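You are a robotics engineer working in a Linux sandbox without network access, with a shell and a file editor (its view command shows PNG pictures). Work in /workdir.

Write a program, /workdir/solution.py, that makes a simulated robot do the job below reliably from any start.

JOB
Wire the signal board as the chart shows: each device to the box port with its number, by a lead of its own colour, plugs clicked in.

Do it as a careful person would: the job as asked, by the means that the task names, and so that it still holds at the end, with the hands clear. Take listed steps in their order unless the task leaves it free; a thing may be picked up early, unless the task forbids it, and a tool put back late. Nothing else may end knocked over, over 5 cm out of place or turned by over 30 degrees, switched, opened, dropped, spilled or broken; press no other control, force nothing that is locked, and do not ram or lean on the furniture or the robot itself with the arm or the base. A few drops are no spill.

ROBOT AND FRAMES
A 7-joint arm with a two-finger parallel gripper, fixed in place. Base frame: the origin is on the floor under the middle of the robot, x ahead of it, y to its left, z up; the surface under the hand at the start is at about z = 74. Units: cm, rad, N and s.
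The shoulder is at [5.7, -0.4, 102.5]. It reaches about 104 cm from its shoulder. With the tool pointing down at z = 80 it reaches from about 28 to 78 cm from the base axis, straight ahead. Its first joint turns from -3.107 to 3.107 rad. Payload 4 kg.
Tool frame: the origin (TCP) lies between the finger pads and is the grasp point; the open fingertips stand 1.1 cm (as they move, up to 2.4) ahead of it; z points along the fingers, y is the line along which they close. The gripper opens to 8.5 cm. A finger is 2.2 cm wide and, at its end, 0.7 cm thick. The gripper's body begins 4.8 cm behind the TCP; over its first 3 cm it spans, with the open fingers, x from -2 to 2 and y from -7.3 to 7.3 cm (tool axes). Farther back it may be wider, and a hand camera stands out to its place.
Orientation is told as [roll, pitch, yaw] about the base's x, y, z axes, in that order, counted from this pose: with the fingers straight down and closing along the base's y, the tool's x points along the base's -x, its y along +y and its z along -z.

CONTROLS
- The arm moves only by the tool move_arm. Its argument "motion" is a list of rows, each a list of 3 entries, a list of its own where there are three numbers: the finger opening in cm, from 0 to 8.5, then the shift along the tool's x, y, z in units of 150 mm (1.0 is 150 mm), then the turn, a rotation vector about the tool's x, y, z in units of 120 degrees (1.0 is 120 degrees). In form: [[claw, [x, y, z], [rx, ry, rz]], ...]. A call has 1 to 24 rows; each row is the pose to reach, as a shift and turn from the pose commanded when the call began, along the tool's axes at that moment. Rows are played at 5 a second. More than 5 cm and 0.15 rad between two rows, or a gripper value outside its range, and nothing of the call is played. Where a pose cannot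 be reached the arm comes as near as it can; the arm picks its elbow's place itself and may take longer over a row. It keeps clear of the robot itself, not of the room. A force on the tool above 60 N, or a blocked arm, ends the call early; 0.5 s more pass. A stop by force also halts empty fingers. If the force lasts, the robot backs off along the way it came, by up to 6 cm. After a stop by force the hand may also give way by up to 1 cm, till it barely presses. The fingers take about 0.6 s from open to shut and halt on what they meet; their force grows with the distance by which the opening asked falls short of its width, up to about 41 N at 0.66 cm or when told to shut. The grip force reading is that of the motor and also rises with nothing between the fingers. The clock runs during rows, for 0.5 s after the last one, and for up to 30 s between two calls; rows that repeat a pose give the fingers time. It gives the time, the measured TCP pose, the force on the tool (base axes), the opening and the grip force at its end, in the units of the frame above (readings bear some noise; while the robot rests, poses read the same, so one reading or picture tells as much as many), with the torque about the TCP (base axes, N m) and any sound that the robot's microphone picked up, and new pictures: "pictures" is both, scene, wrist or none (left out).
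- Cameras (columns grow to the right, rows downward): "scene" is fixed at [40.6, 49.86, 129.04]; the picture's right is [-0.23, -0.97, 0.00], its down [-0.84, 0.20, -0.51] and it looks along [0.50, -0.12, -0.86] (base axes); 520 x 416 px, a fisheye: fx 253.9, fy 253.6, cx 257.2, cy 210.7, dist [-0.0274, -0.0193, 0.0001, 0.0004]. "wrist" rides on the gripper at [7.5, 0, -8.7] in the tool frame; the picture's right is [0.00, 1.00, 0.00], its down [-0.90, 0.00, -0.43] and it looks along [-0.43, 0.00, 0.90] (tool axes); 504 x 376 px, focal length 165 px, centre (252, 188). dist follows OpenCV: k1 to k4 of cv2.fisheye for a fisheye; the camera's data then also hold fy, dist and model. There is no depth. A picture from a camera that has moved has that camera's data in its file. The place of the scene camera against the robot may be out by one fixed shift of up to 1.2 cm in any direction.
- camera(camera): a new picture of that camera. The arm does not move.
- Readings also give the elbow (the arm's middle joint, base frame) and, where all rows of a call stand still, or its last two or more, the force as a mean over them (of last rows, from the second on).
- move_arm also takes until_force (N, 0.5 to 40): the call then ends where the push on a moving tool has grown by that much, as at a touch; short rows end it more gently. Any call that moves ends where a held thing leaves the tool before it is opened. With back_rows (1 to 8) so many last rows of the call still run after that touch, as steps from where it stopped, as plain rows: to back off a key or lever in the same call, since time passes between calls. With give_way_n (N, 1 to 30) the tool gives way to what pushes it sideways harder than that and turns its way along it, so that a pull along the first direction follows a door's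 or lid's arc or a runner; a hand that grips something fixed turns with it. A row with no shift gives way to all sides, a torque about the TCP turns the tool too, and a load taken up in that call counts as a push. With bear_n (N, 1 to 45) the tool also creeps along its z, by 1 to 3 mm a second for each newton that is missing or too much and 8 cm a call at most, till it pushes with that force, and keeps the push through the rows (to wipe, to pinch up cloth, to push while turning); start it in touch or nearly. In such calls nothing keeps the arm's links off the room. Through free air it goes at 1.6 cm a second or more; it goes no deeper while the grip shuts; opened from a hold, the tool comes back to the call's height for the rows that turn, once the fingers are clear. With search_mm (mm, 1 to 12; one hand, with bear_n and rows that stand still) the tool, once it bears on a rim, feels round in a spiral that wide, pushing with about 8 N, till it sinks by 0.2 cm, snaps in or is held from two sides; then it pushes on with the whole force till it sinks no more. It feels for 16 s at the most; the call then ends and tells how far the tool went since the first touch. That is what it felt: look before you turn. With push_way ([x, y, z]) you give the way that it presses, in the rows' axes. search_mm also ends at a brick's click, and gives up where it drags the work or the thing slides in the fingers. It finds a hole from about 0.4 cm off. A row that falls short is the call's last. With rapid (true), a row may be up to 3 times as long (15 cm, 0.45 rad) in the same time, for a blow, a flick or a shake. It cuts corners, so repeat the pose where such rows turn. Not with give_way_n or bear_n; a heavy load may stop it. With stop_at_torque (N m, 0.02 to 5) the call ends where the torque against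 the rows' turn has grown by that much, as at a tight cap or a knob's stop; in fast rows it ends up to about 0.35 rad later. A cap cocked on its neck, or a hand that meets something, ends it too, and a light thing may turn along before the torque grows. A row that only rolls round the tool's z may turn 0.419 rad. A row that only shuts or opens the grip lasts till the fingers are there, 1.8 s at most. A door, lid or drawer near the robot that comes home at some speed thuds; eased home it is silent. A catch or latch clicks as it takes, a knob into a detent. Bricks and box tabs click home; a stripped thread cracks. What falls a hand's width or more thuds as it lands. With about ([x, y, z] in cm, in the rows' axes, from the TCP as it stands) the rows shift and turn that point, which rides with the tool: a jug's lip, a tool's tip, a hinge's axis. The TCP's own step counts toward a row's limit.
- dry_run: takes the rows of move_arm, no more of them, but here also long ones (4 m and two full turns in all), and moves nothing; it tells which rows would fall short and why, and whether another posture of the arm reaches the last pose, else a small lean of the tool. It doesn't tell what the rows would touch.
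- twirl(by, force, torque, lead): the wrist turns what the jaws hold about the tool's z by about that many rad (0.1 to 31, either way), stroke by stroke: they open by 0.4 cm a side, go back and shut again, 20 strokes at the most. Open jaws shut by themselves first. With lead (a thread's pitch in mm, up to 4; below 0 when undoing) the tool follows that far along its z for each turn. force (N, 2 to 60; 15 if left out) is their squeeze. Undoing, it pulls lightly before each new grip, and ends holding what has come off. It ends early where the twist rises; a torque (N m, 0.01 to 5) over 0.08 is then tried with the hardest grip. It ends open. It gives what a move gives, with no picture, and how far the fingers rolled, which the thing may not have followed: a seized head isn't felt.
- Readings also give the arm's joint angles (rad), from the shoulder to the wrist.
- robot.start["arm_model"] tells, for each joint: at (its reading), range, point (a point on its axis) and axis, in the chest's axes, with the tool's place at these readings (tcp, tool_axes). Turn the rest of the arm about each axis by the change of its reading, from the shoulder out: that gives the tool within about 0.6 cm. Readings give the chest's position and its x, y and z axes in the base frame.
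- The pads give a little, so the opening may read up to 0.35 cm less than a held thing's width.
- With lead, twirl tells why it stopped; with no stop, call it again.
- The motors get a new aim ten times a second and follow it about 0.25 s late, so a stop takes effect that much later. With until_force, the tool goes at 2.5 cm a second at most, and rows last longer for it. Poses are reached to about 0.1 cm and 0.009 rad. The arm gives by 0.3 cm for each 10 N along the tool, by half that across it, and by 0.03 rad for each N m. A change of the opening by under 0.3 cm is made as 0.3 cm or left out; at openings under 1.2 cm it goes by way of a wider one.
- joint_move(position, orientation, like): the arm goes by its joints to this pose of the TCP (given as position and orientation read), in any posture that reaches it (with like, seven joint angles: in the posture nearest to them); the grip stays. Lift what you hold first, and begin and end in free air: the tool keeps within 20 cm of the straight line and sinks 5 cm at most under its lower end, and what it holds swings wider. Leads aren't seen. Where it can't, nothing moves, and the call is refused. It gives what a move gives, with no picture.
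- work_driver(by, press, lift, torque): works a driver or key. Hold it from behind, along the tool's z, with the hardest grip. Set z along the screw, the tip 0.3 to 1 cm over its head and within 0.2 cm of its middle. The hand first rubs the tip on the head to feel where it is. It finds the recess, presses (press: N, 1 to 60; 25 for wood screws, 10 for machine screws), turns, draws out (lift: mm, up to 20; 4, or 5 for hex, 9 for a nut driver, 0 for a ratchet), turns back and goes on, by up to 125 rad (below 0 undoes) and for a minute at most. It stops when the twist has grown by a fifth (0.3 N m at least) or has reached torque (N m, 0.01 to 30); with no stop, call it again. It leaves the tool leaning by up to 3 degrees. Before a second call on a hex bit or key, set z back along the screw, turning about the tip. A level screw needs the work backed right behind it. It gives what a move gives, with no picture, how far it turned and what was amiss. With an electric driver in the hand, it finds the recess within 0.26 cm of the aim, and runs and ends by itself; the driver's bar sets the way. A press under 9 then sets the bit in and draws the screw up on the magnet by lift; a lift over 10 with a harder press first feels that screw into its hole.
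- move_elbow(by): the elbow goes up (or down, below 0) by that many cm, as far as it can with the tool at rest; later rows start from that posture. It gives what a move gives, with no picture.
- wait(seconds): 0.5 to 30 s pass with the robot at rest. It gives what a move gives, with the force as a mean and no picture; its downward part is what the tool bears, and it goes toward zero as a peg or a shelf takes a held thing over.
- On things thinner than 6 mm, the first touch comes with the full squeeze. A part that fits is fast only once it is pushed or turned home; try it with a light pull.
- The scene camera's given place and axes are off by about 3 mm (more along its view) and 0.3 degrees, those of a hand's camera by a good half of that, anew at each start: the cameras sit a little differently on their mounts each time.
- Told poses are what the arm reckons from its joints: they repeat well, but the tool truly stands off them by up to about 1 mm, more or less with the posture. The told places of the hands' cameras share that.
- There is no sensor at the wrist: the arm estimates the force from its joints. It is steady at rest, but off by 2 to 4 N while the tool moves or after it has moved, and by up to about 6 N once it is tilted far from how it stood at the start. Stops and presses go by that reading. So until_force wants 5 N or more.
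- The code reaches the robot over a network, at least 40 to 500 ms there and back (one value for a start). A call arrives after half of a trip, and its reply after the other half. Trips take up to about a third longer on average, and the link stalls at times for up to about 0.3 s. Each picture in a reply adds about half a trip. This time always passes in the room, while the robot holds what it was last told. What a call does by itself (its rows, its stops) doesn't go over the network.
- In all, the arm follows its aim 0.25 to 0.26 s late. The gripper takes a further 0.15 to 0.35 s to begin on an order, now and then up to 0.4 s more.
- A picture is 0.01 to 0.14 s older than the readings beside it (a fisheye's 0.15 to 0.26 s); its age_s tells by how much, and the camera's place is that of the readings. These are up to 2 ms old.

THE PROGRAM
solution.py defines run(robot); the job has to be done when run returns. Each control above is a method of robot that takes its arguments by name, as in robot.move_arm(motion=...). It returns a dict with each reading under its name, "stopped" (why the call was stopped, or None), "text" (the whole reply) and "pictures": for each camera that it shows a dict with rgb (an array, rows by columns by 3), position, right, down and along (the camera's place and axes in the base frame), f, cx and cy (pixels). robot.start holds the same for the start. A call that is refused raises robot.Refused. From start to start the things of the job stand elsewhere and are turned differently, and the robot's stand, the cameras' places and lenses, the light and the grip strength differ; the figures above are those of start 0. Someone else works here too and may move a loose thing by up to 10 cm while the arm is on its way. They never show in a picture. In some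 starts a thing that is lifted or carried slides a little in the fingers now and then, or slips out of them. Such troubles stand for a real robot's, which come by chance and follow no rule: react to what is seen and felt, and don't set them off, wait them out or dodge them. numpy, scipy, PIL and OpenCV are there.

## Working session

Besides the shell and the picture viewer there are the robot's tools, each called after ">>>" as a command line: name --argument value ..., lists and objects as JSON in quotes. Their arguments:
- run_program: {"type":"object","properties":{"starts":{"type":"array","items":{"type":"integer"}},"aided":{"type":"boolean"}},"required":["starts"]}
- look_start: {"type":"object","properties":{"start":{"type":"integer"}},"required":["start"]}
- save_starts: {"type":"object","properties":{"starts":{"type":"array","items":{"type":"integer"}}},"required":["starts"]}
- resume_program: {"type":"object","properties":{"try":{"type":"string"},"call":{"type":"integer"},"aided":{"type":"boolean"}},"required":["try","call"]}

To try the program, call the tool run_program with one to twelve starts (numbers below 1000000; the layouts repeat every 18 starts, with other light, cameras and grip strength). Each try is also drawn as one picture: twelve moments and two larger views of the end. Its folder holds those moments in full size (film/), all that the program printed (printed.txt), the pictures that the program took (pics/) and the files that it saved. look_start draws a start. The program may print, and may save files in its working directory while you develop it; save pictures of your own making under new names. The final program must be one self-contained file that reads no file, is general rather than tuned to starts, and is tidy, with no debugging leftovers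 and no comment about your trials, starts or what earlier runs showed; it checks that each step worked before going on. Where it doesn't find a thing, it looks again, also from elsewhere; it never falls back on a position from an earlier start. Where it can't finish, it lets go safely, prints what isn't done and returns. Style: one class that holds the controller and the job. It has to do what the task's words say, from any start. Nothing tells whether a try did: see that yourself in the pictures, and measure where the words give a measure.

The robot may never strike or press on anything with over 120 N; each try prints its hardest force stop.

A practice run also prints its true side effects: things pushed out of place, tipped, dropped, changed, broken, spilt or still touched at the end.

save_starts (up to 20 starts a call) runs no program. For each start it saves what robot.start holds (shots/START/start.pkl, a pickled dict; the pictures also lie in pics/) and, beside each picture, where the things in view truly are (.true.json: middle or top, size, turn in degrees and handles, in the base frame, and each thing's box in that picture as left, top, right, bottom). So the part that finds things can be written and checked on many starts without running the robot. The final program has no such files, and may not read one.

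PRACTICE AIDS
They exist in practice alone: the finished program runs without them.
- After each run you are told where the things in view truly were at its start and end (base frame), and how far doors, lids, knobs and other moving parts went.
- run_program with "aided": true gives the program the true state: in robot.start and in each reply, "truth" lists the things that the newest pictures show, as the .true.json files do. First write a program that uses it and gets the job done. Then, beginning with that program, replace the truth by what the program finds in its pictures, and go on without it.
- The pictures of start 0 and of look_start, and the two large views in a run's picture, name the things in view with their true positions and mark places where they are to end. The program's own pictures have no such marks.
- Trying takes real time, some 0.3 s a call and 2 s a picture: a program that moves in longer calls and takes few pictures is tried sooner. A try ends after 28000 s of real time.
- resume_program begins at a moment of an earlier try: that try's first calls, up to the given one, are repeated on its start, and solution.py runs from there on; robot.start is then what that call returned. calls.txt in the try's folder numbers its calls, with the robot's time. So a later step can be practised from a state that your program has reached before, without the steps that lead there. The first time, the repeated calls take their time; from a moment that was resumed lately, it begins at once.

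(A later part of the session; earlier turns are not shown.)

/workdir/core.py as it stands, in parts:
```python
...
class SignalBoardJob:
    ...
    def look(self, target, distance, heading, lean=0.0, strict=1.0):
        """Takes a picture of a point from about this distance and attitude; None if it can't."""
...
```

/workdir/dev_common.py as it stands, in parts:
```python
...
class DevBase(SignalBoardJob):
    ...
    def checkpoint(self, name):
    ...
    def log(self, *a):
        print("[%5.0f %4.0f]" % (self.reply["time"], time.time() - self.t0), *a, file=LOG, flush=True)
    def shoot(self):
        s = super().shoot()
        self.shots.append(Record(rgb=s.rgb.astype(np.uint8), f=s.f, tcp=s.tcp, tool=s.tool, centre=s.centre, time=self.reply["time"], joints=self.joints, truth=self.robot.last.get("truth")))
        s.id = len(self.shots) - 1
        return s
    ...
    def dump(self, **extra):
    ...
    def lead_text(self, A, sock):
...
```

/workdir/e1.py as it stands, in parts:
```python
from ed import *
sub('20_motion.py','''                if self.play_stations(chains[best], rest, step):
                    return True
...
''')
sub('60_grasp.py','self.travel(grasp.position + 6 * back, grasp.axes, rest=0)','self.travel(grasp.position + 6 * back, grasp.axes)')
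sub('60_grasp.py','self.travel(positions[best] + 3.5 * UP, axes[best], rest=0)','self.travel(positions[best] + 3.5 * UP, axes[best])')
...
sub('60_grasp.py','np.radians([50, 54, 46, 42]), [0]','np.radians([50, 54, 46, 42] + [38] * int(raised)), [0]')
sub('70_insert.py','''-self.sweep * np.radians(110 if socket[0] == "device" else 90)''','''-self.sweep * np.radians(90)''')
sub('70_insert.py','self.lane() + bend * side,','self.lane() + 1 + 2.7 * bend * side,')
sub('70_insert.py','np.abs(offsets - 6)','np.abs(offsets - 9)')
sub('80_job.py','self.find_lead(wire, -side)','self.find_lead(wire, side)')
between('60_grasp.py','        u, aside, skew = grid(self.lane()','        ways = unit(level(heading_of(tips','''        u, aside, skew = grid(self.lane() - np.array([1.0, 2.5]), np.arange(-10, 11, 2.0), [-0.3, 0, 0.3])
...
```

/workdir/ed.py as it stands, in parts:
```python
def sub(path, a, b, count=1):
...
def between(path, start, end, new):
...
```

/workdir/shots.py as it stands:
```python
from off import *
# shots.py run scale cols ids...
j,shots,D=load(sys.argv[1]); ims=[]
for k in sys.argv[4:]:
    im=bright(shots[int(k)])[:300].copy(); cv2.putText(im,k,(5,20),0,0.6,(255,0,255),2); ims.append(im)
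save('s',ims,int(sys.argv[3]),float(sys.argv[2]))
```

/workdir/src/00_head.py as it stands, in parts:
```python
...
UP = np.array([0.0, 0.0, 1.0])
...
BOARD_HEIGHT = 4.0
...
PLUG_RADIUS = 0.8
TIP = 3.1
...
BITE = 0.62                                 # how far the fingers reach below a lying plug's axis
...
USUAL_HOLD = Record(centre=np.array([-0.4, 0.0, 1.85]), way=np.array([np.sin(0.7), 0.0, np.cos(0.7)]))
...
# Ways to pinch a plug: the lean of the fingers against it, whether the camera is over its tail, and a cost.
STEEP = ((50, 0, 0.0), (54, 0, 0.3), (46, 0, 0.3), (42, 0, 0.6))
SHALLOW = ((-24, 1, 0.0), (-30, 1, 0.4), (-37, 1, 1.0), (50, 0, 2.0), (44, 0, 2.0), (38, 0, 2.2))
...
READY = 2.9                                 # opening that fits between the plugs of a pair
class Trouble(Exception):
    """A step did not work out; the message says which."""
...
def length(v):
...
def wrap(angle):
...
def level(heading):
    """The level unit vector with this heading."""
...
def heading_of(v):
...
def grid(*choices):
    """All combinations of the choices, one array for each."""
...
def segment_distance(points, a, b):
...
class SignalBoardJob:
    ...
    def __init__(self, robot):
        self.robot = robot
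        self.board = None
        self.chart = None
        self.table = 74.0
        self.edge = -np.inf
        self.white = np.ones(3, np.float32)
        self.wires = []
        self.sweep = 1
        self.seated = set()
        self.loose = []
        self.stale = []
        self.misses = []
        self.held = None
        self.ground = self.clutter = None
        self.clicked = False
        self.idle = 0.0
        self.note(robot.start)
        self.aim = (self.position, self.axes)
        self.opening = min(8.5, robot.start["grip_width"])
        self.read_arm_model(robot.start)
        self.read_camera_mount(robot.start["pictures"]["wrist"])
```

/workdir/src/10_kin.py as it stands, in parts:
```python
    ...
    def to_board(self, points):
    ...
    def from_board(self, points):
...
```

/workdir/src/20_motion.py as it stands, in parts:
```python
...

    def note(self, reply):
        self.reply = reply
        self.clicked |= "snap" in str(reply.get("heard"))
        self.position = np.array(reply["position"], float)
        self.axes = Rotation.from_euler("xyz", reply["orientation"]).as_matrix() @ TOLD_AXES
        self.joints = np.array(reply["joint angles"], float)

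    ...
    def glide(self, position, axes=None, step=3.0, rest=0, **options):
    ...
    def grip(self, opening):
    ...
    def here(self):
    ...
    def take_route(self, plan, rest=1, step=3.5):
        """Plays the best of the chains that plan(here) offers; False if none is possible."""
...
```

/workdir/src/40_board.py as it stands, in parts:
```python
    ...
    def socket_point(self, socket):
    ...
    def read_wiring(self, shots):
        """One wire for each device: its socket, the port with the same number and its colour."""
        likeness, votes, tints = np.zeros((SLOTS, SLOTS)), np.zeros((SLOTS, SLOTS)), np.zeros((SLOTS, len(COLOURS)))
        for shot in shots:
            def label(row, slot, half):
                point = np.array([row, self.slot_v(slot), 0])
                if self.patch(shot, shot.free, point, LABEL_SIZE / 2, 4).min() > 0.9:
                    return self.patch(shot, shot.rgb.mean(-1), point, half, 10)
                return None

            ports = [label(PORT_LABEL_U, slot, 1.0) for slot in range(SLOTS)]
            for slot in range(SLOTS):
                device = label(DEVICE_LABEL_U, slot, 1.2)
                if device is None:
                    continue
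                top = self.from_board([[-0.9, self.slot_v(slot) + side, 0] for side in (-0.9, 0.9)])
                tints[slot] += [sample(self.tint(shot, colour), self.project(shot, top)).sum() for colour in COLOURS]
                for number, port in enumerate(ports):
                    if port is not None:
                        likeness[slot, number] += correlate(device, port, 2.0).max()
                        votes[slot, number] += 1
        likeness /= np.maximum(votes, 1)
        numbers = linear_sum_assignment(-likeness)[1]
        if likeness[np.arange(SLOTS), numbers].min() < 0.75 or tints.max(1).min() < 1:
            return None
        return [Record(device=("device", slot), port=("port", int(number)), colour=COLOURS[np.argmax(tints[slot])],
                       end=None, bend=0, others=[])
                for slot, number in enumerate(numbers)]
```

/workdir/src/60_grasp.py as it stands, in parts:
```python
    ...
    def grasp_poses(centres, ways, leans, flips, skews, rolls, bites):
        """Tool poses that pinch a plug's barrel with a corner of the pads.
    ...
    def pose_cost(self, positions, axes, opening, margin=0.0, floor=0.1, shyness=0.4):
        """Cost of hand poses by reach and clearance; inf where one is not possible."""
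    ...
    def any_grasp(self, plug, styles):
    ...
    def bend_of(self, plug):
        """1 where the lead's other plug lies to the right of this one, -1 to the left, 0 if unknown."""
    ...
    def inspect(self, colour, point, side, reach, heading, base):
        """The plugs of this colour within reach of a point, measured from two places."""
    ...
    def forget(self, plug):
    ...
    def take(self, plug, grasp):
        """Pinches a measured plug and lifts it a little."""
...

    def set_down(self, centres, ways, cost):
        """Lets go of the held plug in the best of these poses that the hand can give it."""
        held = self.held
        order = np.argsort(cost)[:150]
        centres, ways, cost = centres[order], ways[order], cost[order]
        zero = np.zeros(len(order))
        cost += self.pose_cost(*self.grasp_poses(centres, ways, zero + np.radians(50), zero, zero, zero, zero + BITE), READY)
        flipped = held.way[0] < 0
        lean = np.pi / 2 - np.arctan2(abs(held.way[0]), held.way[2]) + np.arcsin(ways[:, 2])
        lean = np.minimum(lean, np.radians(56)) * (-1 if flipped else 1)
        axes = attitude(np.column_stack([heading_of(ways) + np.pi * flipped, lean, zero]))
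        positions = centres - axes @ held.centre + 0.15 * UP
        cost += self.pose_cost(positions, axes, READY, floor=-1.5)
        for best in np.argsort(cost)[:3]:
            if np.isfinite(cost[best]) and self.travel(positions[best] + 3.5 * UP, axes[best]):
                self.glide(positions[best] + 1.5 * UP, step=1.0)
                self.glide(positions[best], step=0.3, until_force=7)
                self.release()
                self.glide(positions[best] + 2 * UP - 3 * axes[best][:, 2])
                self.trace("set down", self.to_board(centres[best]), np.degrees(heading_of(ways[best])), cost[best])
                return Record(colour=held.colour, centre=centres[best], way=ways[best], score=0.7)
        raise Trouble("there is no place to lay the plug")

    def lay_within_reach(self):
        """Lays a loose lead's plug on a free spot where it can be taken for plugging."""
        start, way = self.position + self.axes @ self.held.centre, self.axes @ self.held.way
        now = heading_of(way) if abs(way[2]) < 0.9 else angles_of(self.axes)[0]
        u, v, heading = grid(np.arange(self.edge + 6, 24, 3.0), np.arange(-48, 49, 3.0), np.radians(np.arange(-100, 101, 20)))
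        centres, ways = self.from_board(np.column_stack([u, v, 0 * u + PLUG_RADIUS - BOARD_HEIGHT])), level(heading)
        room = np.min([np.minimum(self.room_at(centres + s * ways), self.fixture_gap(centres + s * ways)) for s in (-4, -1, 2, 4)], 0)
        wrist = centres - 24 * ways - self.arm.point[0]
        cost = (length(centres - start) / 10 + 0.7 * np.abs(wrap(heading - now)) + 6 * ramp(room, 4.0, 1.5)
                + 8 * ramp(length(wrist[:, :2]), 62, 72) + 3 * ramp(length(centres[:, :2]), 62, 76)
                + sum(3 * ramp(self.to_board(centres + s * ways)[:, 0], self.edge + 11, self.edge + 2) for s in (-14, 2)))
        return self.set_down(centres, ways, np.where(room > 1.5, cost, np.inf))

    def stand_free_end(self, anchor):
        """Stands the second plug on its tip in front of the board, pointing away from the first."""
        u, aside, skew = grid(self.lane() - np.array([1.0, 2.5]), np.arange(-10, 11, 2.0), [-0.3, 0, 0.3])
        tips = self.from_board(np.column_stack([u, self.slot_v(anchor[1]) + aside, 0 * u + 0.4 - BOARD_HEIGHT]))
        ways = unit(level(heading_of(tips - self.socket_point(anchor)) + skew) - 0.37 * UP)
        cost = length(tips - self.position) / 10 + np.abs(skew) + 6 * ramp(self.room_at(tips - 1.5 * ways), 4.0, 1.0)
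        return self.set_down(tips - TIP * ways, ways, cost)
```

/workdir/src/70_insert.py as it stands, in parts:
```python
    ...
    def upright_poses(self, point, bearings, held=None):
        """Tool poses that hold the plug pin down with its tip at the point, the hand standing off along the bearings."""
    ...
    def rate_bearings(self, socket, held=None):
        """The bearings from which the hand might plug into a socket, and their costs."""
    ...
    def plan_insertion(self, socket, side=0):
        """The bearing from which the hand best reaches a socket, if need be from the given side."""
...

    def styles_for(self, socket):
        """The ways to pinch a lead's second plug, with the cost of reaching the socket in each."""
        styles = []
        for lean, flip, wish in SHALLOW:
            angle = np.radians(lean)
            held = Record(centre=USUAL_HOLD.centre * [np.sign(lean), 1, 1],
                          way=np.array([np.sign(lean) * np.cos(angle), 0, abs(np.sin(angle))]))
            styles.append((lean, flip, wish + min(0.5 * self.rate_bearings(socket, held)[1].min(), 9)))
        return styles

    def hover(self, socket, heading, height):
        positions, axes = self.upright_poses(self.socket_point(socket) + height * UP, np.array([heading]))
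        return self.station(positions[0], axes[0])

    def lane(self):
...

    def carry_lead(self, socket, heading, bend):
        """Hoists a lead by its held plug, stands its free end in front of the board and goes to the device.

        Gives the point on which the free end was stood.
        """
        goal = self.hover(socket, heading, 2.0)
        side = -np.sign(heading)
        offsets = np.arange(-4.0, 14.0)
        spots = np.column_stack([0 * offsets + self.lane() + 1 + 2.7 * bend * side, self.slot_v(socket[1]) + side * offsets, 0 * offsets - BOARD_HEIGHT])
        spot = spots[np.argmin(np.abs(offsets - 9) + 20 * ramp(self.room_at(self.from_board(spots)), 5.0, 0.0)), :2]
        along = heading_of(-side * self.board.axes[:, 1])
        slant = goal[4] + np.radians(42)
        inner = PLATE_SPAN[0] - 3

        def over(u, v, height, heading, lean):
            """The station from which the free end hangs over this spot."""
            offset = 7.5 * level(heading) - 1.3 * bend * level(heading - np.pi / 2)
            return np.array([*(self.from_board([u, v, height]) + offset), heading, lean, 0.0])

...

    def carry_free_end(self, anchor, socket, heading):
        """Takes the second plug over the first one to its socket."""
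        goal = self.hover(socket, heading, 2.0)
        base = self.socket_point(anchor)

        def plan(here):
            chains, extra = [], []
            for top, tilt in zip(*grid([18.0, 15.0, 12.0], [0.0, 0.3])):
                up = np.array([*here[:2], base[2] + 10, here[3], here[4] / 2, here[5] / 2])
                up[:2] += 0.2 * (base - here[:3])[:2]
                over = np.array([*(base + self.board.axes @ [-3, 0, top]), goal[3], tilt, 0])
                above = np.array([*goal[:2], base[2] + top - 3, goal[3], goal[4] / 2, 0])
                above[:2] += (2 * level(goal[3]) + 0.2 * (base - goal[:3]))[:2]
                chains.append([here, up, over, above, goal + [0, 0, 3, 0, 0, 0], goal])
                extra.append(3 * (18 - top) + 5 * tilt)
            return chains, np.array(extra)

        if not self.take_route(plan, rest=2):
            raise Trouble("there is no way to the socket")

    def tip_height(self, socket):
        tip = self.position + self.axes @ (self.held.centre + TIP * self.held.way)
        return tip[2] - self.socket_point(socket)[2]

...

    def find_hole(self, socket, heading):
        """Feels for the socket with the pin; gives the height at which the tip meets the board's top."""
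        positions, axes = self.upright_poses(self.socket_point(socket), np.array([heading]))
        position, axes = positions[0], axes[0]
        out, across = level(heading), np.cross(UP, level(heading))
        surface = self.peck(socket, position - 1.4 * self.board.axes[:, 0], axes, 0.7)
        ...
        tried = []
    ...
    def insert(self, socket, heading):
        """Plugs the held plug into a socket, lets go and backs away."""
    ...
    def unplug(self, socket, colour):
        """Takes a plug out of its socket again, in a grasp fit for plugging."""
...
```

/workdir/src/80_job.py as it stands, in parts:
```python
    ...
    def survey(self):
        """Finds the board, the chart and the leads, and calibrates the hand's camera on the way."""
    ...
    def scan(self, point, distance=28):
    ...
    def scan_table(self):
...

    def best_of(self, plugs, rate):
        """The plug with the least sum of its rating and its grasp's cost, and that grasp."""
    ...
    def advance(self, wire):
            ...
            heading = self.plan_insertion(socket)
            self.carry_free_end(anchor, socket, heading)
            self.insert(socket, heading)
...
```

```bash
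cd /workdir; python3 - <<'E'
from ed import *
sub('00_head.py','STEEP = ((50, 0, 0.0), (54, 0, 0.3), (46, 0, 0.3), (42, 0, 0.6))','STEEP = ((50, 0, 0.0), (54, 0, 0.1), (46, 0, 0.3), (42, 0, 0.6), (58, 0, 0.3), (62, 0, 0.6))')
between('70_insert.py','    def styles_for(','    def hover(','''    def styles_for(self, socket, styles):
        """These ways to pinch a plug, each made dearer by the trouble of reaching the socket in it."""
        extra = []
        for angle in np.radians([lean for lean, _, _ in styles]):
            held = Record(centre=USUAL_HOLD.centre * [np.sign(angle), 1, 1],
                          way=np.array([np.sign(angle) * np.cos(angle), 0, abs(np.sin(angle))]))
            extra.append(min(self.rate_bearings(socket, held)[1].min(), 20))
        return [(lean, flip, wish + more - min(extra)) for (lean, flip, wish), more in zip(styles, extra)]

''')
sub('70_insert.py','''    def hover(self, socket, heading, height):
        positions, axes = self.upright_poses(self.socket_point(socket) + height * UP, np.array([heading]))''','''    def hover(self, socket, bearing, height):
        positions, axes = self.upright_poses(self.socket_point(socket) + height * UP, np.array([bearing]))''')
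sub('70_insert.py','self.lane() + 1 + 2.7 * bend * side','self.lane() + 2.3 + 1.4 * bend * side')
between('70_insert.py','    def carry_free_end(','    def tip_height(','''    def carry_free_end(self, anchor, socket, bearing):
        """Takes the second plug over the first one to its socket."""
        goal = self.hover(socket, bearing, 2.0)
        base = self.socket_point(anchor)
        raising = np.sign(self.held.way[0])

        def plan(here):
            chains, extra = [], []
            for top, slant in zip(*grid([18.0, 15.0, 12.0], [0.7, 1.0, 0.4])):
                up = np.array([*here[:2], base[2] + 10, here[3], (here[4] + goal[4] + raising * slant) / 2, here[5] / 2])
                up[:2] += 0.2 * (base - here[:3])[:2]
                over = np.array([*(base + self.board.axes @ [-3, 0, top]), goal[3], goal[4] + raising * slant, 0])
                above = np.array([*goal[:2], base[2] + top - 3, goal[3], goal[4] + raising * 0.35, 0])
                above[:2] += (2 * level(bearing) + 0.2 * (base - goal[:3]))[:2]
                chains.append([here, up, over, above, goal + [0, 0, 3, 0, 0, 0], goal])
                extra.append(3 * (18 - top) + 5 * abs(slant - 0.7))
            return chains, np.array(extra)

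        if not self.take_route(plan, rest=2):
            raise Trouble("there is no way to the socket")

''')
s=open('/workdir/src/70_insert.py').read()
a=s.index('    def find_hole(')
s=s[:a]+s[a:].replace('heading','bearing')
a=s.index('    def carry_lead('); b=s.index('        def over(')
s=s[:a]+s[a:b].replace('socket, heading','socket, bearing').replace('np.sign(heading)','np.sign(bearing)')+s[b:]
open('/workdir/src/70_insert.py','w').write(s)
sub('60_grasp.py','def set_down(self, centres, ways, cost):\n        """Lets go of the held plug in the best of these poses that the hand can give it."""',
 'def set_down(self, centres, ways, cost, styles):\n        """Lets go of the held plug in the best of these poses from which it can be taken in the best style."""')
sub('60_grasp.py','''        cost += self.pose_cost(*self.grasp_poses(centres, ways, zero + np.radians(50), zero, zero, zero, zero + BITE), READY)
''','''        lean, flip, _ = min(styles, key=lambda style: style[2])
        cost += self.pose_cost(*self.grasp_poses(centres, ways, zero + np.radians(lean), zero + flip, zero, zero, zero + BITE), READY)
''')
sub('60_grasp.py','np.radians(56)) * (-1 if flipped else 1)','np.radians(44 if flipped else 62)) * (-1 if flipped else 1)')
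sub('60_grasp.py','def lay_within_reach(self):','def lay_within_reach(self, styles):')
sub('60_grasp.py','np.where(room > 1.5, cost, np.inf))','np.where(room > 1.5, cost, np.inf), styles)')
sub('60_grasp.py','def stand_free_end(self, anchor):','def stand_free_end(self, anchor, styles):')
sub('60_grasp.py','self.set_down(tips - TIP * ways, ways, cost)','self.set_down(tips - TIP * ways, ways, cost, styles)')
sub('20_motion.py','''        self.clicked |= "snap" in str(reply.get("heard"))
''','''        self.clicked |= "snap" in str(reply.get("heard"))
        self.popped |= "pop" in str(reply.get("heard"))
''')
sub('00_head.py','self.clicked = False','self.clicked = self.popped = False')
sub('40_board.py','end=None, bend=0, others=[])','end=None, bend=0, others=[], styles=STEEP, moves=0)')
between('80_job.py','    def best_of(',None,'''    def best_of(self, plugs, rate, styles):
        """The plug with the least sum of its rating and its grasp's cost, and that grasp."""
        rated = []
        for plug in plugs:
            grasp = np.isfinite(rate(plug)) and self.any_grasp(plug, styles)
            if grasp:
                missed = sum(length(plug.centre - point) < 1.5 for point in self.misses)
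                rated.append((rate(plug) + grasp.cost + 2 * (not grasp.for_plugging) + 3 * missed, len(rated), plug, grasp))
        return min(rated)[2:] if rated else (None, None)

    def search(self, wire, points, rate):
        """Looks round each point in turn for a plug in any attitude that can be grasped."""
        for point in points:
            plugs = self.inspect(wire.colour, point, self.board.axes[:, 1], 8.0, heading_of(self.board.axes[:, 0]), 5.0)
            plug, grasp = self.best_of(plugs, rate, wire.styles)
            if plug:
                return plug, grasp
        return None, None

    def surroundings(self, point):
        """Points on the table that cover the area round this one, nearest first."""
        u, v, _ = self.to_board(point)
        places = [(np.clip(u + a, self.lane(), 18), v + b, 1 - BOARD_HEIGHT) for a in (0, -11, 11) for b in (0, -11, 11)]
        places = sorted(set(places), key=lambda place: np.hypot(place[0] - u, place[1] - v))
        return list(self.from_board(places))

    def find_lead(self, wire, bend):
        """A measured plug of a loose lead of the wire's colour, and a grasp for it."""
        if wire.end is not None:
            point, wire.end = wire.end, None
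            plug, grasp = self.search(wire, self.surroundings(point), lambda p: length(p.centre - point) / 2)
            if plug:
                wire.bend = self.bend_of(plug) or wire.bend * (length(plug.centre - point) < 2.5)
                return plug, grasp
        while self.stale:
            self.scan(self.stale.pop())
        for _ in range(4):
            rough, grasp = self.best_of([p for p in self.loose if p.colour == wire.colour],
                                        lambda p: self.to_board(p.centre)[0] / 3 - 2.5 * bend * self.bend_of(p), wire.styles)
            if rough is None:
                self.scan_table()
                continue
            self.trace("chosen", rough.colour, self.to_board(rough.centre), np.degrees(heading_of(rough.way)), grasp.for_plugging, self.bend_of(rough))
            heading = heading_of(rough.centre) + 0.5 * wrap(heading_of(rough.way) - heading_of(rough.centre)) * grasp.for_plugging
            plugs = self.inspect(wire.colour, rough.centre, np.cross(UP, rough.way), 2.0, heading, 3.5)
            plug, grasp = self.best_of(plugs, lambda p: 3 * length(p.centre - rough.centre), wire.styles)
            if plug:
                wire.bend = self.bend_of(plug)
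                return plug, grasp
            self.forget(rough)
            self.scan(rough.centre)
        raise Trouble("no %s lead could be found" % wire.colour)

    def find_free_end(self, wire, anchor):
        """The measured second plug of a lead that has one end in the anchor socket, and a grasp for it."""
        base = self.socket_point(anchor)

        def rate(plug):
            known = any(length(plug.centre - other.centre) < 1.2 and plug.way @ other.way > 0.9 for other in wire.others)
            if known or length(plug.centre - base) > 28:
                return np.inf
            return length(plug.centre - wire.end) / 4 + 6 * abs(self.bend_of(plug))

        return self.search(wire, [p for p in self.surroundings(wire.end) if length(p - base) < 24], rate)

    def take_lead(self, wire, side):
        """Takes a loose lead by one plug; False if it first had to be laid within reach."""
        plug, grasp = self.find_lead(wire, -side)
        wire.end = plug.centre
        self.take(plug, grasp)
        self.stale.append(plug.centre - 4 * plug.way)
        self.loose = [p for p in self.loose if p.colour != plug.colour or length(p.centre - plug.centre) > 5.5]
        if not grasp.for_plugging:
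            wire.end = self.lay_within_reach(wire.styles).centre
            return False
        self.clutter &= segment_distance(self.ground, plug.centre + 2 * plug.way, plug.centre - 17 * plug.way) > 6
        wire.others = [p for p in self.loose if p.colour == wire.colour]
        return True

    def plug_first_end(self, wire, side):
        bearing = self.plan_insertion(wire.device, side)
        wire.end, wire.moves = self.carry_lead(wire.device, bearing, wire.bend), 0
        self.insert(wire.device, bearing)

    def anchor_of(self, wire):
        return next((socket for socket in (wire.device, wire.port) if socket in self.seated), None)

    def advance(self, wire):
        """Takes the next step that a wire needs."""
        anchor = self.anchor_of(wire)
        if anchor is None:
            wire.styles = self.styles_for(wire.device, STEEP)
            side = np.sign(self.plan_insertion(wire.device))
            if self.take_lead(wire, side):
                self.plug_first_end(wire, side)
            return
        socket = wire.port if anchor == wire.device else wire.device
        wire.styles = self.styles_for(socket, SHALLOW)
        plug, grasp = self.find_free_end(wire, anchor) if wire.moves < 4 else (None, None)
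        self.trace("FREE END", self.to_board(wire.end)[:2], plug and (self.to_board(plug.centre) + [0, 0, 4], np.degrees([heading_of(plug.way), np.arcsin(plug.way[2])]), grasp.for_plugging))
        if plug is None:
            self.unplug(anchor, wire.colour)
            self.plug_first_end(wire, 0)
            return
        wire.end, wire.moves = plug.centre, wire.moves + 1
        self.take(plug, grasp)
        if grasp.for_plugging:
            bearing = self.plan_insertion(socket)
            self.carry_free_end(anchor, socket, bearing)
            self.insert(socket, bearing)
        else:
            wire.end = self.stand_free_end(anchor, wire.styles).centre

    def recover(self, wire):
        """Gets the hand free after a step that failed, laying down what it holds."""
        if self.held is not None:
            wire.end = self.position + self.axes @ self.held.centre
            if abs(self.grip(0.0) - 2 * PLUG_RADIUS) > 0.6:
                self.held = None
        if self.held is None:
            self.grip(max(self.opening, READY))
            self.glide(self.aim[0] + 2 * UP - 3 * self.axes[:, 2], step=1.0)
            return
        self.glide(self.aim[0] + 4 * UP, step=1.0)
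        anchor = self.anchor_of(wire)
        wire.end = (self.stand_free_end(anchor, wire.styles) if anchor else self.lay_within_reach(STEEP)).centre

    def is_done(self, wire):
        return {wire.device, wire.port} <= self.seated

    def wire_up(self, wire):
        """Works on a wire till both its plugs are in, or its tries are used up."""
        step = self.advance
        for _ in range(16):
            if self.is_done(wire):
                break
            try:
                step(wire)
                step = self.advance
            except Trouble as trouble:
                self.trace("TROUBLE", trouble)
                step = self.recover
        return self.is_done(wire)
''')
E
python3 - <<'E'
s=open('/workdir/dev_common.py').read()
s=s.replace('''    def shoot(self):''','''    def note(self, reply):
        super().note(reply)
        h = reply.get("heard")
        if h and h != "snap": self.log("HEARD", h, "call", getattr(self.robot, "n", 0))
    def shoot(self):''',1)
open('/workdir/dev_common.py','w').write(s)
E
cat > d_a.py <<'E'
class Dev(DevBase):
    def trace(self, *a):
        if a[0] == "FREE END" and self.robot.last.get("truth") is not None:
            a = a + ("|", self.lead_text(self.socket_point(self.wire.device) + 2.1 * UP, self.wire.device), "bend", self.wire.bend)
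        super().trace(*a)
    def advance(self, wire):
        self.wire = wire; self.steps += 1
        if self.steps > 7: raise SystemExit
        super().advance(wire)
def run(robot):
    j = Dev(robot)
    try:
        j.survey(); j.log("survey", j.board.origin, len(j.loose))
        for k, w in enumerate(j.wires):
            j.steps = 0; j.checkpoint("w%d" % k)
            if not j.wire_up(w): j.log("GAVE UP"); break
            if j.popped or k in (3, 8):
                j.popped = False
                for v in (10, -10): j.look(j.from_board([3, v, 0]), 27, 0, 0.7)
                j.trace("looked")
    except SystemExit: j.log("STOPPED")
    except Exception:
        j.log(traceback.format_exc()[-900:])
    j.dump()
E
./build.sh d_a.py
```

```text
(no output)
```

>>> run_program --starts '[0,2,4,5,7,8]' --aided true

```text
start 0: the program ran to its end; ended at 212 s after 114 calls; force stops 0; side effects: none; picture: runs/034_start0/film.png
truly, at the start (base frame, cm): yellow lead middle [69.1, 34.3, 74.3]; yellow plug middle [68.3, 24.2, 74.8], turned 111.0 degrees; yellow plug middle [71.7, 24.6, 74.8], turned 153.0 degrees; blue lead middle [43.0, 41.1, 74.3]; blue plug middle [38.2, 32.3, 74.8], turned 28.0 degrees; blue plug middle [41.4, 31.2, 74.8], turned 133.0 degrees; yellow lead middle [71.3, 43.4, 74.5]; yellow plug middle [70.0, 33.3, 74.8], turned -7.0 degrees; yellow plug middle [73.7, 33.5, 74.8], turned 5.0 degrees; blue lead middle [49.6, 42.2, 74.3]; blue plug middle [48.5, 32.2, 74.8], turned 50.0 degrees; blue plug middle [51.8, 32.4, 74.8], turned 155.0 degrees; red lead middle [40.3, 2.4, 74.3]; red plug middle [37.0, 12.0, 74.8], turned -144.0 degrees; red plug middle [40.4, 12.5, 74.8], turned -17.0 degrees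; blue lead middle [70.0, -22.1, 74.3]
truly, at the end (base frame, cm): yellow lead middle [69.1, 34.3, 74.3]; yellow plug middle [68.3, 24.2, 74.8], turned 111.0 degrees; yellow plug middle [71.7, 24.6, 74.8], turned 153.0 degrees; blue lead middle [43.0, 41.1, 74.3]; blue plug middle [38.2, 32.3, 74.8], turned 41.0 degrees; blue plug middle [41.4, 31.2, 74.8], turned 138.0 degrees; yellow lead middle [71.3, 43.4, 74.5]; yellow plug middle [70.0, 33.3, 74.8], turned -7.0 degrees; yellow plug middle [73.7, 33.5, 74.8], turned 5.0 degrees; blue lead middle [52.8, 26.2, 82.1]; blue plug middle [51.2, 19.6, 79.6], turned -87.0 degrees; blue plug middle [44.1, 25.4, 75.2], turned -83.0 degrees; red lead middle [40.3, 2.4, 74.3]; red plug middle [37.0, 12.0, 74.8], turned -144.0 degrees; red plug middle [40.4, 12.5, 74.8], turned -17.0 degrees; blue lead middle [70.0, -22.1, 74.3]

start 2: the program ran to its end; ended at 803 s after 377 calls; force stops 0; side effects: none; picture: runs/034_start2/film.png
truly, at the start (base frame, cm): yellow lead middle [62.5, 38.3, 74.3]; yellow plug middle [60.3, 28.5, 74.8], turned 107.0 degrees; yellow plug middle [63.7, 28.3, 74.8], turned 156.0 degrees; blue lead middle [40.4, 38.8, 74.3]; blue plug middle [40.6, 28.8, 74.8], turned 57.0 degrees; blue plug middle [43.9, 29.4, 74.8], turned 162.0 degrees; yellow lead middle [67.5, 42.0, 74.3]; yellow plug middle [67.8, 31.9, 74.8], turned 121.0 degrees; yellow plug middle [71.1, 32.5, 74.8], turned 170.0 degrees; blue lead middle [55.6, 36.5, 74.3]; blue plug middle [53.3, 26.7, 74.8], turned 43.0 degrees; blue plug middle [56.7, 26.5, 74.8], turned 148.0 degrees; red lead middle [37.2, -5.5, 74.3]; red plug middle [36.9, 4.7, 74.8], turned -161.0 degrees; red plug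 middle [40.2, 4.2, 74.8], turned -34.0 degrees; blue lead middle [62.0, -34.6, 74.3]
truly, at the end (base frame, cm): yellow lead middle [51.3, 0.8, 84.1]; yellow plug middle [51.2, -6.3, 79.6], turned -95.0 degrees; yellow plug middle [43.3, 1.8, 76.1], turned 147.0 degrees; blue lead middle [55.7, 20.8, 84.9]; yellow lead middle [67.5, 42.0, 74.3]; blue plug middle [60.3, 14.6, 79.6], turned -81.0 degrees; red lead middle [56.0, 6.1, 86.6]; red plug middle [51.2, 2.1, 79.6], turned -90.0 degrees; red plug middle [60.3, 2.0, 79.6], turned -110.0 degrees; blue lead middle [62.0, -34.6, 74.3]; blue plug middle [60.3, -24.6, 74.8], turned -88.0 degrees; blue plug middle [63.7, -24.6, 74.8], turned -68.0 degrees; yellow lead middle [58.4, 11.7, 86.8]; yellow plug middle [60.3, 6.3, 79.6], turned -61.0 degrees; blue lead middle [76.5, -31.8, 74.3]; blue plug middle [70.4, -23.8, 74.8], turned -48.0 degrees

start 4: the program ran to its end; ended at 939 s after 437 calls; force stops 0; side effects: none; picture: runs/034_start4/film.png
truly, at the start (base frame, cm): yellow lead middle [57.0, 43.5, 74.3]; yellow plug middle [55.3, 33.5, 74.8], turned 100.0 degrees; yellow plug middle [58.7, 33.5, 74.8], turned 161.0 degrees; blue lead middle [34.0, 33.6, 74.3]; blue plug middle [31.5, 23.8, 74.8], turned 42.0 degrees; blue plug middle [34.9, 23.6, 74.8], turned 147.0 degrees; yellow lead middle [69.9, 31.9, 74.3]; yellow plug middle [65.4, 22.8, 74.8], turned 93.0 degrees; yellow plug middle [68.7, 21.8, 74.8], turned 143.0 degrees; blue lead middle [49.9, 42.5, 74.3]; blue plug middle [48.5, 32.5, 74.8], turned 48.0 degrees; blue plug middle [51.9, 32.6, 74.8], turned 153.0 degrees; red lead middle [35.4, 5.5, 74.3]; red plug middle [34.0, 15.6, 74.8], turned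 -155.0 degrees; red plug middle [37.4, 15.4, 74.8], turned -29.0 degrees; blue lead middle [62.4, -22.6, 74.3]
truly, at the end (base frame, cm): yellow lead middle [49.1, 5.6, 85.9]; yellow plug middle [46.2, -1.4, 79.6], turned -90.0 degrees; blue lead middle [50.3, 25.7, 85.3]; blue plug middle [55.3, 23.8, 79.6], turned -122.0 degrees; blue plug middle [46.3, 19.6, 79.6], turned -88.0 degrees; yellow lead middle [45.3, 38.6, 74.4]; yellow plug middle [54.5, 35.1, 74.8], turned -113.0 degrees; yellow plug middle [52.7, 32.5, 74.9], turned 0.0 degrees; blue lead middle [49.6, 19.2, 83.1]; blue plug middle [55.3, 19.7, 79.6], turned -84.0 degrees; blue plug middle [46.2, 11.2, 79.6], turned -87.0 degrees; red lead middle [50.9, 11.3, 86.5]; red plug middle [46.2, 7.1, 79.6], turned -86.0 degrees; red plug middle [55.3, 7.0, 79.6], turned -120.0 degrees; blue lead middle [62.4, -22.6, 74.3]; yellow lead middle [53.4, 16.9, 86.4]

start 5: the program ran to its end; ended at 455 s after 226 calls; force stops 0; side effects: none; picture: runs/034_start5/film.png
truly, at the start (base frame, cm): yellow lead middle [76.0, 39.7, 74.3]; yellow plug middle [76.4, 29.6, 74.8], turned 119.0 degrees; yellow plug middle [79.7, 30.3, 74.8], turned 163.0 degrees; blue lead middle [55.4, 44.6, 74.3]; blue plug middle [48.9, 36.9, 74.8], turned 16.0 degrees; blue plug middle [51.8, 35.2, 74.8], turned 121.0 degrees; yellow lead middle [72.7, 47.6, 74.5]; yellow plug middle [73.2, 37.5, 74.8], turned -168.0 degrees; yellow plug middle [76.6, 38.2, 74.8], turned -160.0 degrees; blue lead middle [62.6, 50.9, 74.3]; blue plug middle [64.1, 41.0, 74.8], turned 65.0 degrees; blue plug middle [67.3, 42.0, 74.8], turned 170.0 degrees; red lead middle [52.5, 7.0, 74.3]; red plug middle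 [48.9, 16.4, 74.8], turned -130.0 degrees; red plug middle [52.2, 17.1, 74.8], turned -14.0 degrees; blue lead middle [72.5, -23.0, 74.3]
truly, at the end (base frame, cm): yellow lead middle [76.0, 39.7, 74.3]; yellow plug middle [79.7, 30.3, 74.8], turned 163.0 degrees; blue lead middle [68.2, 28.7, 82.2]; yellow lead middle [72.7, 47.6, 74.5]; yellow plug middle [73.2, 37.5, 74.8], turned -168.0 degrees; yellow plug middle [76.6, 38.2, 74.8], turned -160.0 degrees; blue lead middle [56.7, 32.7, 76.1]; blue plug middle [60.3, 42.5, 75.0], turned 161.0 degrees; blue plug middle [52.4, 42.1, 74.8], turned -164.0 degrees; red lead middle [52.5, 7.0, 74.3]; red plug middle [48.9, 16.4, 74.8], turned -130.0 degrees; red plug middle [52.2, 17.1, 74.8], turned -14.0 degrees; blue lead middle [85.1, -24.2, 74.3]; yellow lead middle [50.6, -18.6, 74.3]; yellow plug middle [49.3, -8.7, 74.8], turned -38.0 degrees; yellow plug middle [52.7, -8.8, 74.8], turned -36.0 degrees

start 7: the program ran to its end; ended at 1393 s after 661 calls; force stops 0; side effects: none; picture: runs/034_start7/film.png
truly, at the start (base frame, cm): yellow lead middle [72.0, 33.5, 74.3]; yellow plug middle [70.3, 23.5, 74.8], turned 100.0 degrees; yellow plug middle [73.7, 23.5, 74.8], turned 161.0 degrees; blue lead middle [53.8, 34.4, 74.3]; blue plug middle [55.5, 24.5, 74.8], turned 66.0 degrees; blue plug middle [58.7, 25.7, 74.8], turned 171.0 degrees; yellow lead middle [82.5, 28.8, 74.3]; yellow plug middle [79.6, 19.1, 74.8], turned 103.0 degrees; yellow plug middle [83.0, 18.7, 74.8], turned 153.0 degrees; blue lead middle [64.4, 33.8, 74.3]; blue plug middle [63.4, 23.8, 74.8], turned 50.0 degrees; blue plug middle [66.8, 24.1, 74.8], turned 156.0 degrees; red lead middle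 [51.1, -3.6, 74.3]; red plug middle [49.1, 6.3, 74.8], turned -151.0 degrees; red plug middle [52.5, 6.4, 74.8], turned -25.0 degrees; blue lead middle [79.5, -30.3, 74.8]
truly, at the end (base frame, cm): yellow lead middle [64.7, -0.4, 86.2]; yellow plug middle [61.2, 5.4, 79.6], turned 92.0 degrees; yellow plug middle [70.3, 1.1, 79.6], turned 110.0 degrees; blue lead middle [64.5, -21.6, 84.8]; blue plug middle [61.3, -15.6, 79.6], turned 93.0 degrees; blue plug middle [70.3, -19.8, 79.6], turned 119.0 degrees; yellow lead middle [69.3, 9.6, 82.0]; yellow plug middle [61.2, 13.8, 79.6], turned 93.0 degrees; yellow plug middle [70.3, 5.3, 79.6], turned 129.0 degrees; blue lead middle [63.9, -14.1, 85.0]; blue plug middle [61.2, -7.2, 79.6], turned 88.0 degrees; blue plug middle [70.3, -15.7, 79.6], turned 26.0 degrees; red lead middle [65.7, -7.2, 86.5]; red plug middle [70.3, -3.1, 79.6], turned 78.0 degrees; red plug middle [61.2, -3.0, 79.6], turned 115.0 degrees; blue lead middle [64.9, -32.8, 74.4]

start 8: the program ran to its end; ended at 1626 s after 862 calls; force stops 0; side effects: none; picture: runs/034_start8/film.png
truly, at the start (base frame, cm): yellow lead middle [71.2, 29.1, 74.3]; yellow plug middle [72.3, 21.4, 74.8], turned 18.0 degrees; yellow plug middle [75.5, 20.3, 74.8], turned 150.0 degrees; blue lead middle [47.0, 37.1, 74.3]; blue plug middle [48.4, 27.1, 74.8], turned 64.0 degrees; blue plug middle [51.6, 28.2, 74.8], turned 170.0 degrees; yellow lead middle [74.3, 41.0, 74.3]; yellow plug middle [72.3, 31.1, 74.8], turned 15.0 degrees; blue lead middle [60.8, 42.5, 74.3]; blue plug middle [57.5, 33.1, 74.8], turned 37.0 degrees; blue plug middle [60.8, 32.5, 74.8], turned 142.0 degrees; red lead middle [43.3, -2.8, 74.3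]; red plug middle [43.7, 7.3, 74.8], turned -151.0 degrees; red plug middle [47.0, 6.6, 74.8], turned -50.0 degrees; blue lead middle [67.8, -33.2, 74.3]; blue plug middle [65.4, -23.4, 74.8], turned -84.0 degrees
truly, at the end (base frame, cm): yellow lead middle [62.9, -12.0, 82.2]; yellow plug middle [65.3, -6.4, 79.6], turned 45.0 degrees; yellow plug middle [56.2, -14.8, 79.7], turned -84.0 degrees; blue lead middle [55.9, 19.7, 81.4]; blue plug middle [65.2, 18.7, 79.9], turned -122.0 degrees; blue plug middle [49.0, 10.3, 75.3], turned -13.0 degrees; yellow lead middle [63.0, -1.8, 82.5]; yellow plug middle [56.3, -6.5, 79.6], turned -87.0 degrees; yellow plug middle [65.3, -2.2, 79.6], turned 48.0 degrees; blue lead middle [59.1, 13.4, 84.6]; blue plug middle [65.3, 14.6, 79.6], turned -46.0 degrees; blue plug middle [56.2, 6.2, 79.6], turned -96.0 degrees; red lead middle [60.8, 6.6, 85.8]; red plug middle [56.2, 2.0, 79.6], turned -85.0 degrees; red plug middle [65.3, 2.1, 79.6], turned -109.0 degrees; blue lead middle [57.1, 3.2, 83.3]
```

```bash
cd /workdir; python3 sm.py 034
```

```text
== start 0 
 w0@26/53s pick e e !plug is out of reach#11 e e !plug is out of reach#13 e e !plug is out of reach#15 e e !plug is out of reach#17 d1:1/3 B(-5.5 19 h-171 p-24)crude set B(-6.2 19 h-178 p-19)crude set STOPPED
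== start 2 
 w0@26/58s pick d1:1/2 B(-10.9 23 h-176 p-24) p0:2/3 
 w1@73/158s pick d3:1/2 B(-7.1 17 h168 p-45) p1:1/3 
 w2@120/260s pick d0:1/3 B(-7.5 10 h144 p-37) p2:1/2 
 w3@168/365s pick d2:1/10 B(-11.2 5 h152 p-25) p3:2/2 looked #30 
 w4@229/502s pick d4:1/2 B(-9.0 9 h-159 p-25) p4:1/3 
 w5@277/606s e pick(crude) set !fingers met something beside plug#40 !fingers met something beside plug#42 !fingers met something beside plug#44 !fingers met something beside plug#46 !fingers met something beside plug#48 d6:6/3 STOPPED
== start 4 
 w0@26/58s pick d1:1/2 B(-9.6 18 h-146 p-25) p0:2/4 
 w1@74/159s pick d3:1/2 B(-10.4 13 h-169 p-33) p1:2/8 
 w2@129/277s pick e d0:1/3 B(-7.6 14 h118 p-23) p2:2/4 
 w3@182/398s pick e d2:1/2 B(-8.8 4 h156 p-30) p3:2/6 looked #30 
 w4@240/532s pick e e d4:1/2 B(-9.3 8 h-154 p-27) p4:1/2 
 w5@289/641s pick(crude) e set !fingers met something beside plug#40 d6:1/2 B(-7.7 2 h170 p-50) p5:2/2 
 w6@363/800s pick(crude) set e !fingers met something beside plug#50 !fingers met something beside plug#52 !fingers met something beside plug#54 !fingers met something beside plug#56 !fingers met something beside plug#58 !fingers met something beside plug#60 STOPPED
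== start 5 e 
 w0@27/58s pick(crude) set d1:1/3 B(-4.1 21 h-176 p-21) p0:1/3 
 w1@88/191s pick(crude) set e e !there is no way to front of board#21 set e e e !there is no way to front of board#23 set e e !there is no way to front of board#25 set set e e !there is no way to front of board#31 set e e !there is no way to front of board#33 set STOPPED
== start 7 
 w0@26/58s pick d7:1/3 B(-8.2 -24 h-179 p-24) p8:1/3 
 w1@73/162s pick e d5:1/3 B(-8.7 -13 h163 p-37) p7:1(s0.37)/10 NOCLICK !plug did not click in#18 set B(-11.7 -10 h-151 p-27) p7:1/3 
 w2@157/340s pick(crude) set d8:1/3 B(-8.3 -11 h-136 p-30) p6:2/3 
 w3@221/479s pick(crude) set !fingers met something beside plug#33 !fingers met something beside plug#35 d6:1/4 B:none#55 unseen bend 1.0 #55 HEARD pop call 326 d6:1/3 B(-8.4 -8 h-161 p-17) p5:2/3 e looked #59 
 w4@369/785s pick(crude) e set d4:1/3 B(-7.0 -11 h179 p-51) p4:2/3 
 w5@445/941s pick(crude) set d2:1/3 B(-8.0 -1 h165 p-37) e p3:2/4 
 w6@514/1086s pick(crude) set d0:1/3 B(-11.5 12 h143 p-25) p2:2/4 
 w7@585/1236s pick(crude) set !fingers met something beside plug#95 !fingers met something beside plug#97 !fingers met something beside plug#99 !fingers met something beside plug#101 !fingers met something beside plug#103 !fingers met something beside plug#105 STOPPED
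== start 8 
 w0@26/52s pick d1:1/2 B(-8.8 24 h-179 p-25) p0:2/4 
 w1@74/146s pick(crude) set d3:2/3 B(-9.4 13 h-164 p-35) p1:1(s0.3)/10 NOCLICK !plug did not click in#20 set B(-11.7 8 h169 p-39) p1:8/8 
 w2@191/364s pick d0:1(s0.41)/3 B(-6.6 11 h125 p-37)crude set B(-8.1 11 h-88 p-17) p2:1/3 
 w3@258/502s pick d2:3/6 B(-7.0 9 h130 p-33) p3:8/6 looked #37 
 w4@337/660s pick e d4:1/4 B:none#58 B(-19.6   4.3 -2.0 h-160 p-54) HEARD pop call 408 d4:1/2 B(-9.3 7 h-143 p-38) play failed: [48.81  7.2  87.23] [-0.45  0.52 -0.52  1.98 -0.15  0.57  0.98] ['stopped in row 6: the held thin !t tool; commanded pose is now measured one#60 B(-10.6 6 h-139 p-31) p4:2/4 looked #64 
 w5@461/882s pick(crude) HEARD pop call 468 play failed: [68.63 29.63 86.86] [ 0.03  0.89 -0.48  1.33 -0.02  0.58  0.84] ['stopped in row 7: the held thin !t tool; commanded pose is now measured one#67 set d6:1/3 B(-7.0 1 h-178 p-41) p5:2/4 looked #75 
 w6@545/1051s pick(crude) e set e d8:10/6 B(-10.4 -12 h132 p-26) p6:8/4 
 w7@650/1245s pick(crude) set play failed: [53.37 34.98 80.51] [ 0.73  0.89  0.19  1.28 -0.17  0.98  0.53] ['stopped in row 13: the held thi !t tool; commanded pose is now measured one#90 HEARD thud call 694 play failed: [ 46.58  -0.43 107.07] [ 0.05  0.23  0.19  1.52 -0.15  1.41 -1.4 ] ['stopped in row 22: the held  !t tool; commanded pose is now measured one#92 pick set !pin did not find socket#117 set d5:1/3 B(-6.3 1 h-153 p-43)crude set STOPPED
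```

```bash
cd /workdir; awk '/CHECKPOINT w5/,0' runs/034_start2/log.txt | cut -c1-200 | head -32; python3 shots.py 034_start2 1.0 2 38 40 42 48
```

```text
[  606  692] CHECKPOINT w5 call 277
[  606  693] insertion ('device', 6) -90.0 0.39 #35
[  610  695] elbow [-0.95  1.58 -1.34  0.87  0.29  1.58  1.77] -> [-0.66  1.28 -0.14  0.89 -0.76  1.73  2.33] [ 0.01  0.01 -0.02] 4.0s
[  615  700] chosen yellow [12.58 26.89 -3.2 ] -90.0 False 1.0 #36
[  622  708] measured [12.49 26.73  0.8 ] [-93.36   0.  ] 0.94 #38
[  630  717] closing #38
[  632  720] grip 1.56 30.4 [0.04 0.02 1.82] [1.   0.01 0.  ] [0.   0.   0.   0.62 0.  ] [-92.97  -0.    -0.17] #38
[  643  739] set down [ 0.1 30.  -3.2] -60.0 2.05 #38
[  643  739] insertion ('device', 6) -90.0 0.39 #38
[  648  745] measured [ 0.23 30.    0.89] [-64.67  -7.36] 0.89 #40
[  648  745] measured [ 2.01 31.29  0.8 ] [-39.93  -0.  ] 0.89 #40
[  656  751] TROUBLE the fingers met something beside the plug #40
[  659  753] insertion ('device', 6) -90.0 0.39 #40
[  665  758] measured [ 0.25 29.97  0.92] [-64.64  -6.99] 0.89 #42
[  665  758] measured [ 2.03 31.26  0.8 ] [-40.05  -0.  ] 0.87 #42
[  672  761] TROUBLE the fingers met something beside the plug #42
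[  675  764] insertion ('device', 6) -90.0 0.39 #42
[  681  769] measured [ 2.07 31.26  0.8 ] [-39.76  -0.  ] 0.94 #44
[  681  769] measured [ 0.21 29.92  0.86] [-65.27  -6.57] 0.91 #44
[  688  773] TROUBLE the fingers met something beside the plug #44
[  692  776] insertion ('device', 6) -90.0 0.39 #44
[  697  781] measured [-0.43 29.59  0.85] [-71.9   -6.44] 1.0 #46
[  697  781] measured [ 2.06 31.22  0.8 ] [-38.61  -0.  ] 1.0 #46
[  707  786] TROUBLE the fingers met something beside the plug #46
[  710  789] insertion ('device', 6) -90.0 0.39 #46
[  716  794] measured [-0.36 29.61  0.83] [-71.97  -7.2 ] 0.98 #48
[  716  794] measured [ 2.14 31.25  0.8 ] [-38.96  -0.  ] 0.98 #48
[  726  801] TROUBLE the fingers met something beside the plug #48
[  729  805] insertion ('device', 6) -90.0 0.39 #48
[  736  810] measured [-0.35 29.62  0.89] [-72.03  -7.1 ] 0.97 #50
[  736  810] measured [ 2.12 31.22  0.8 ] [-39.39  -0.  ] 0.96 #50
[  746  816] closing #50
```

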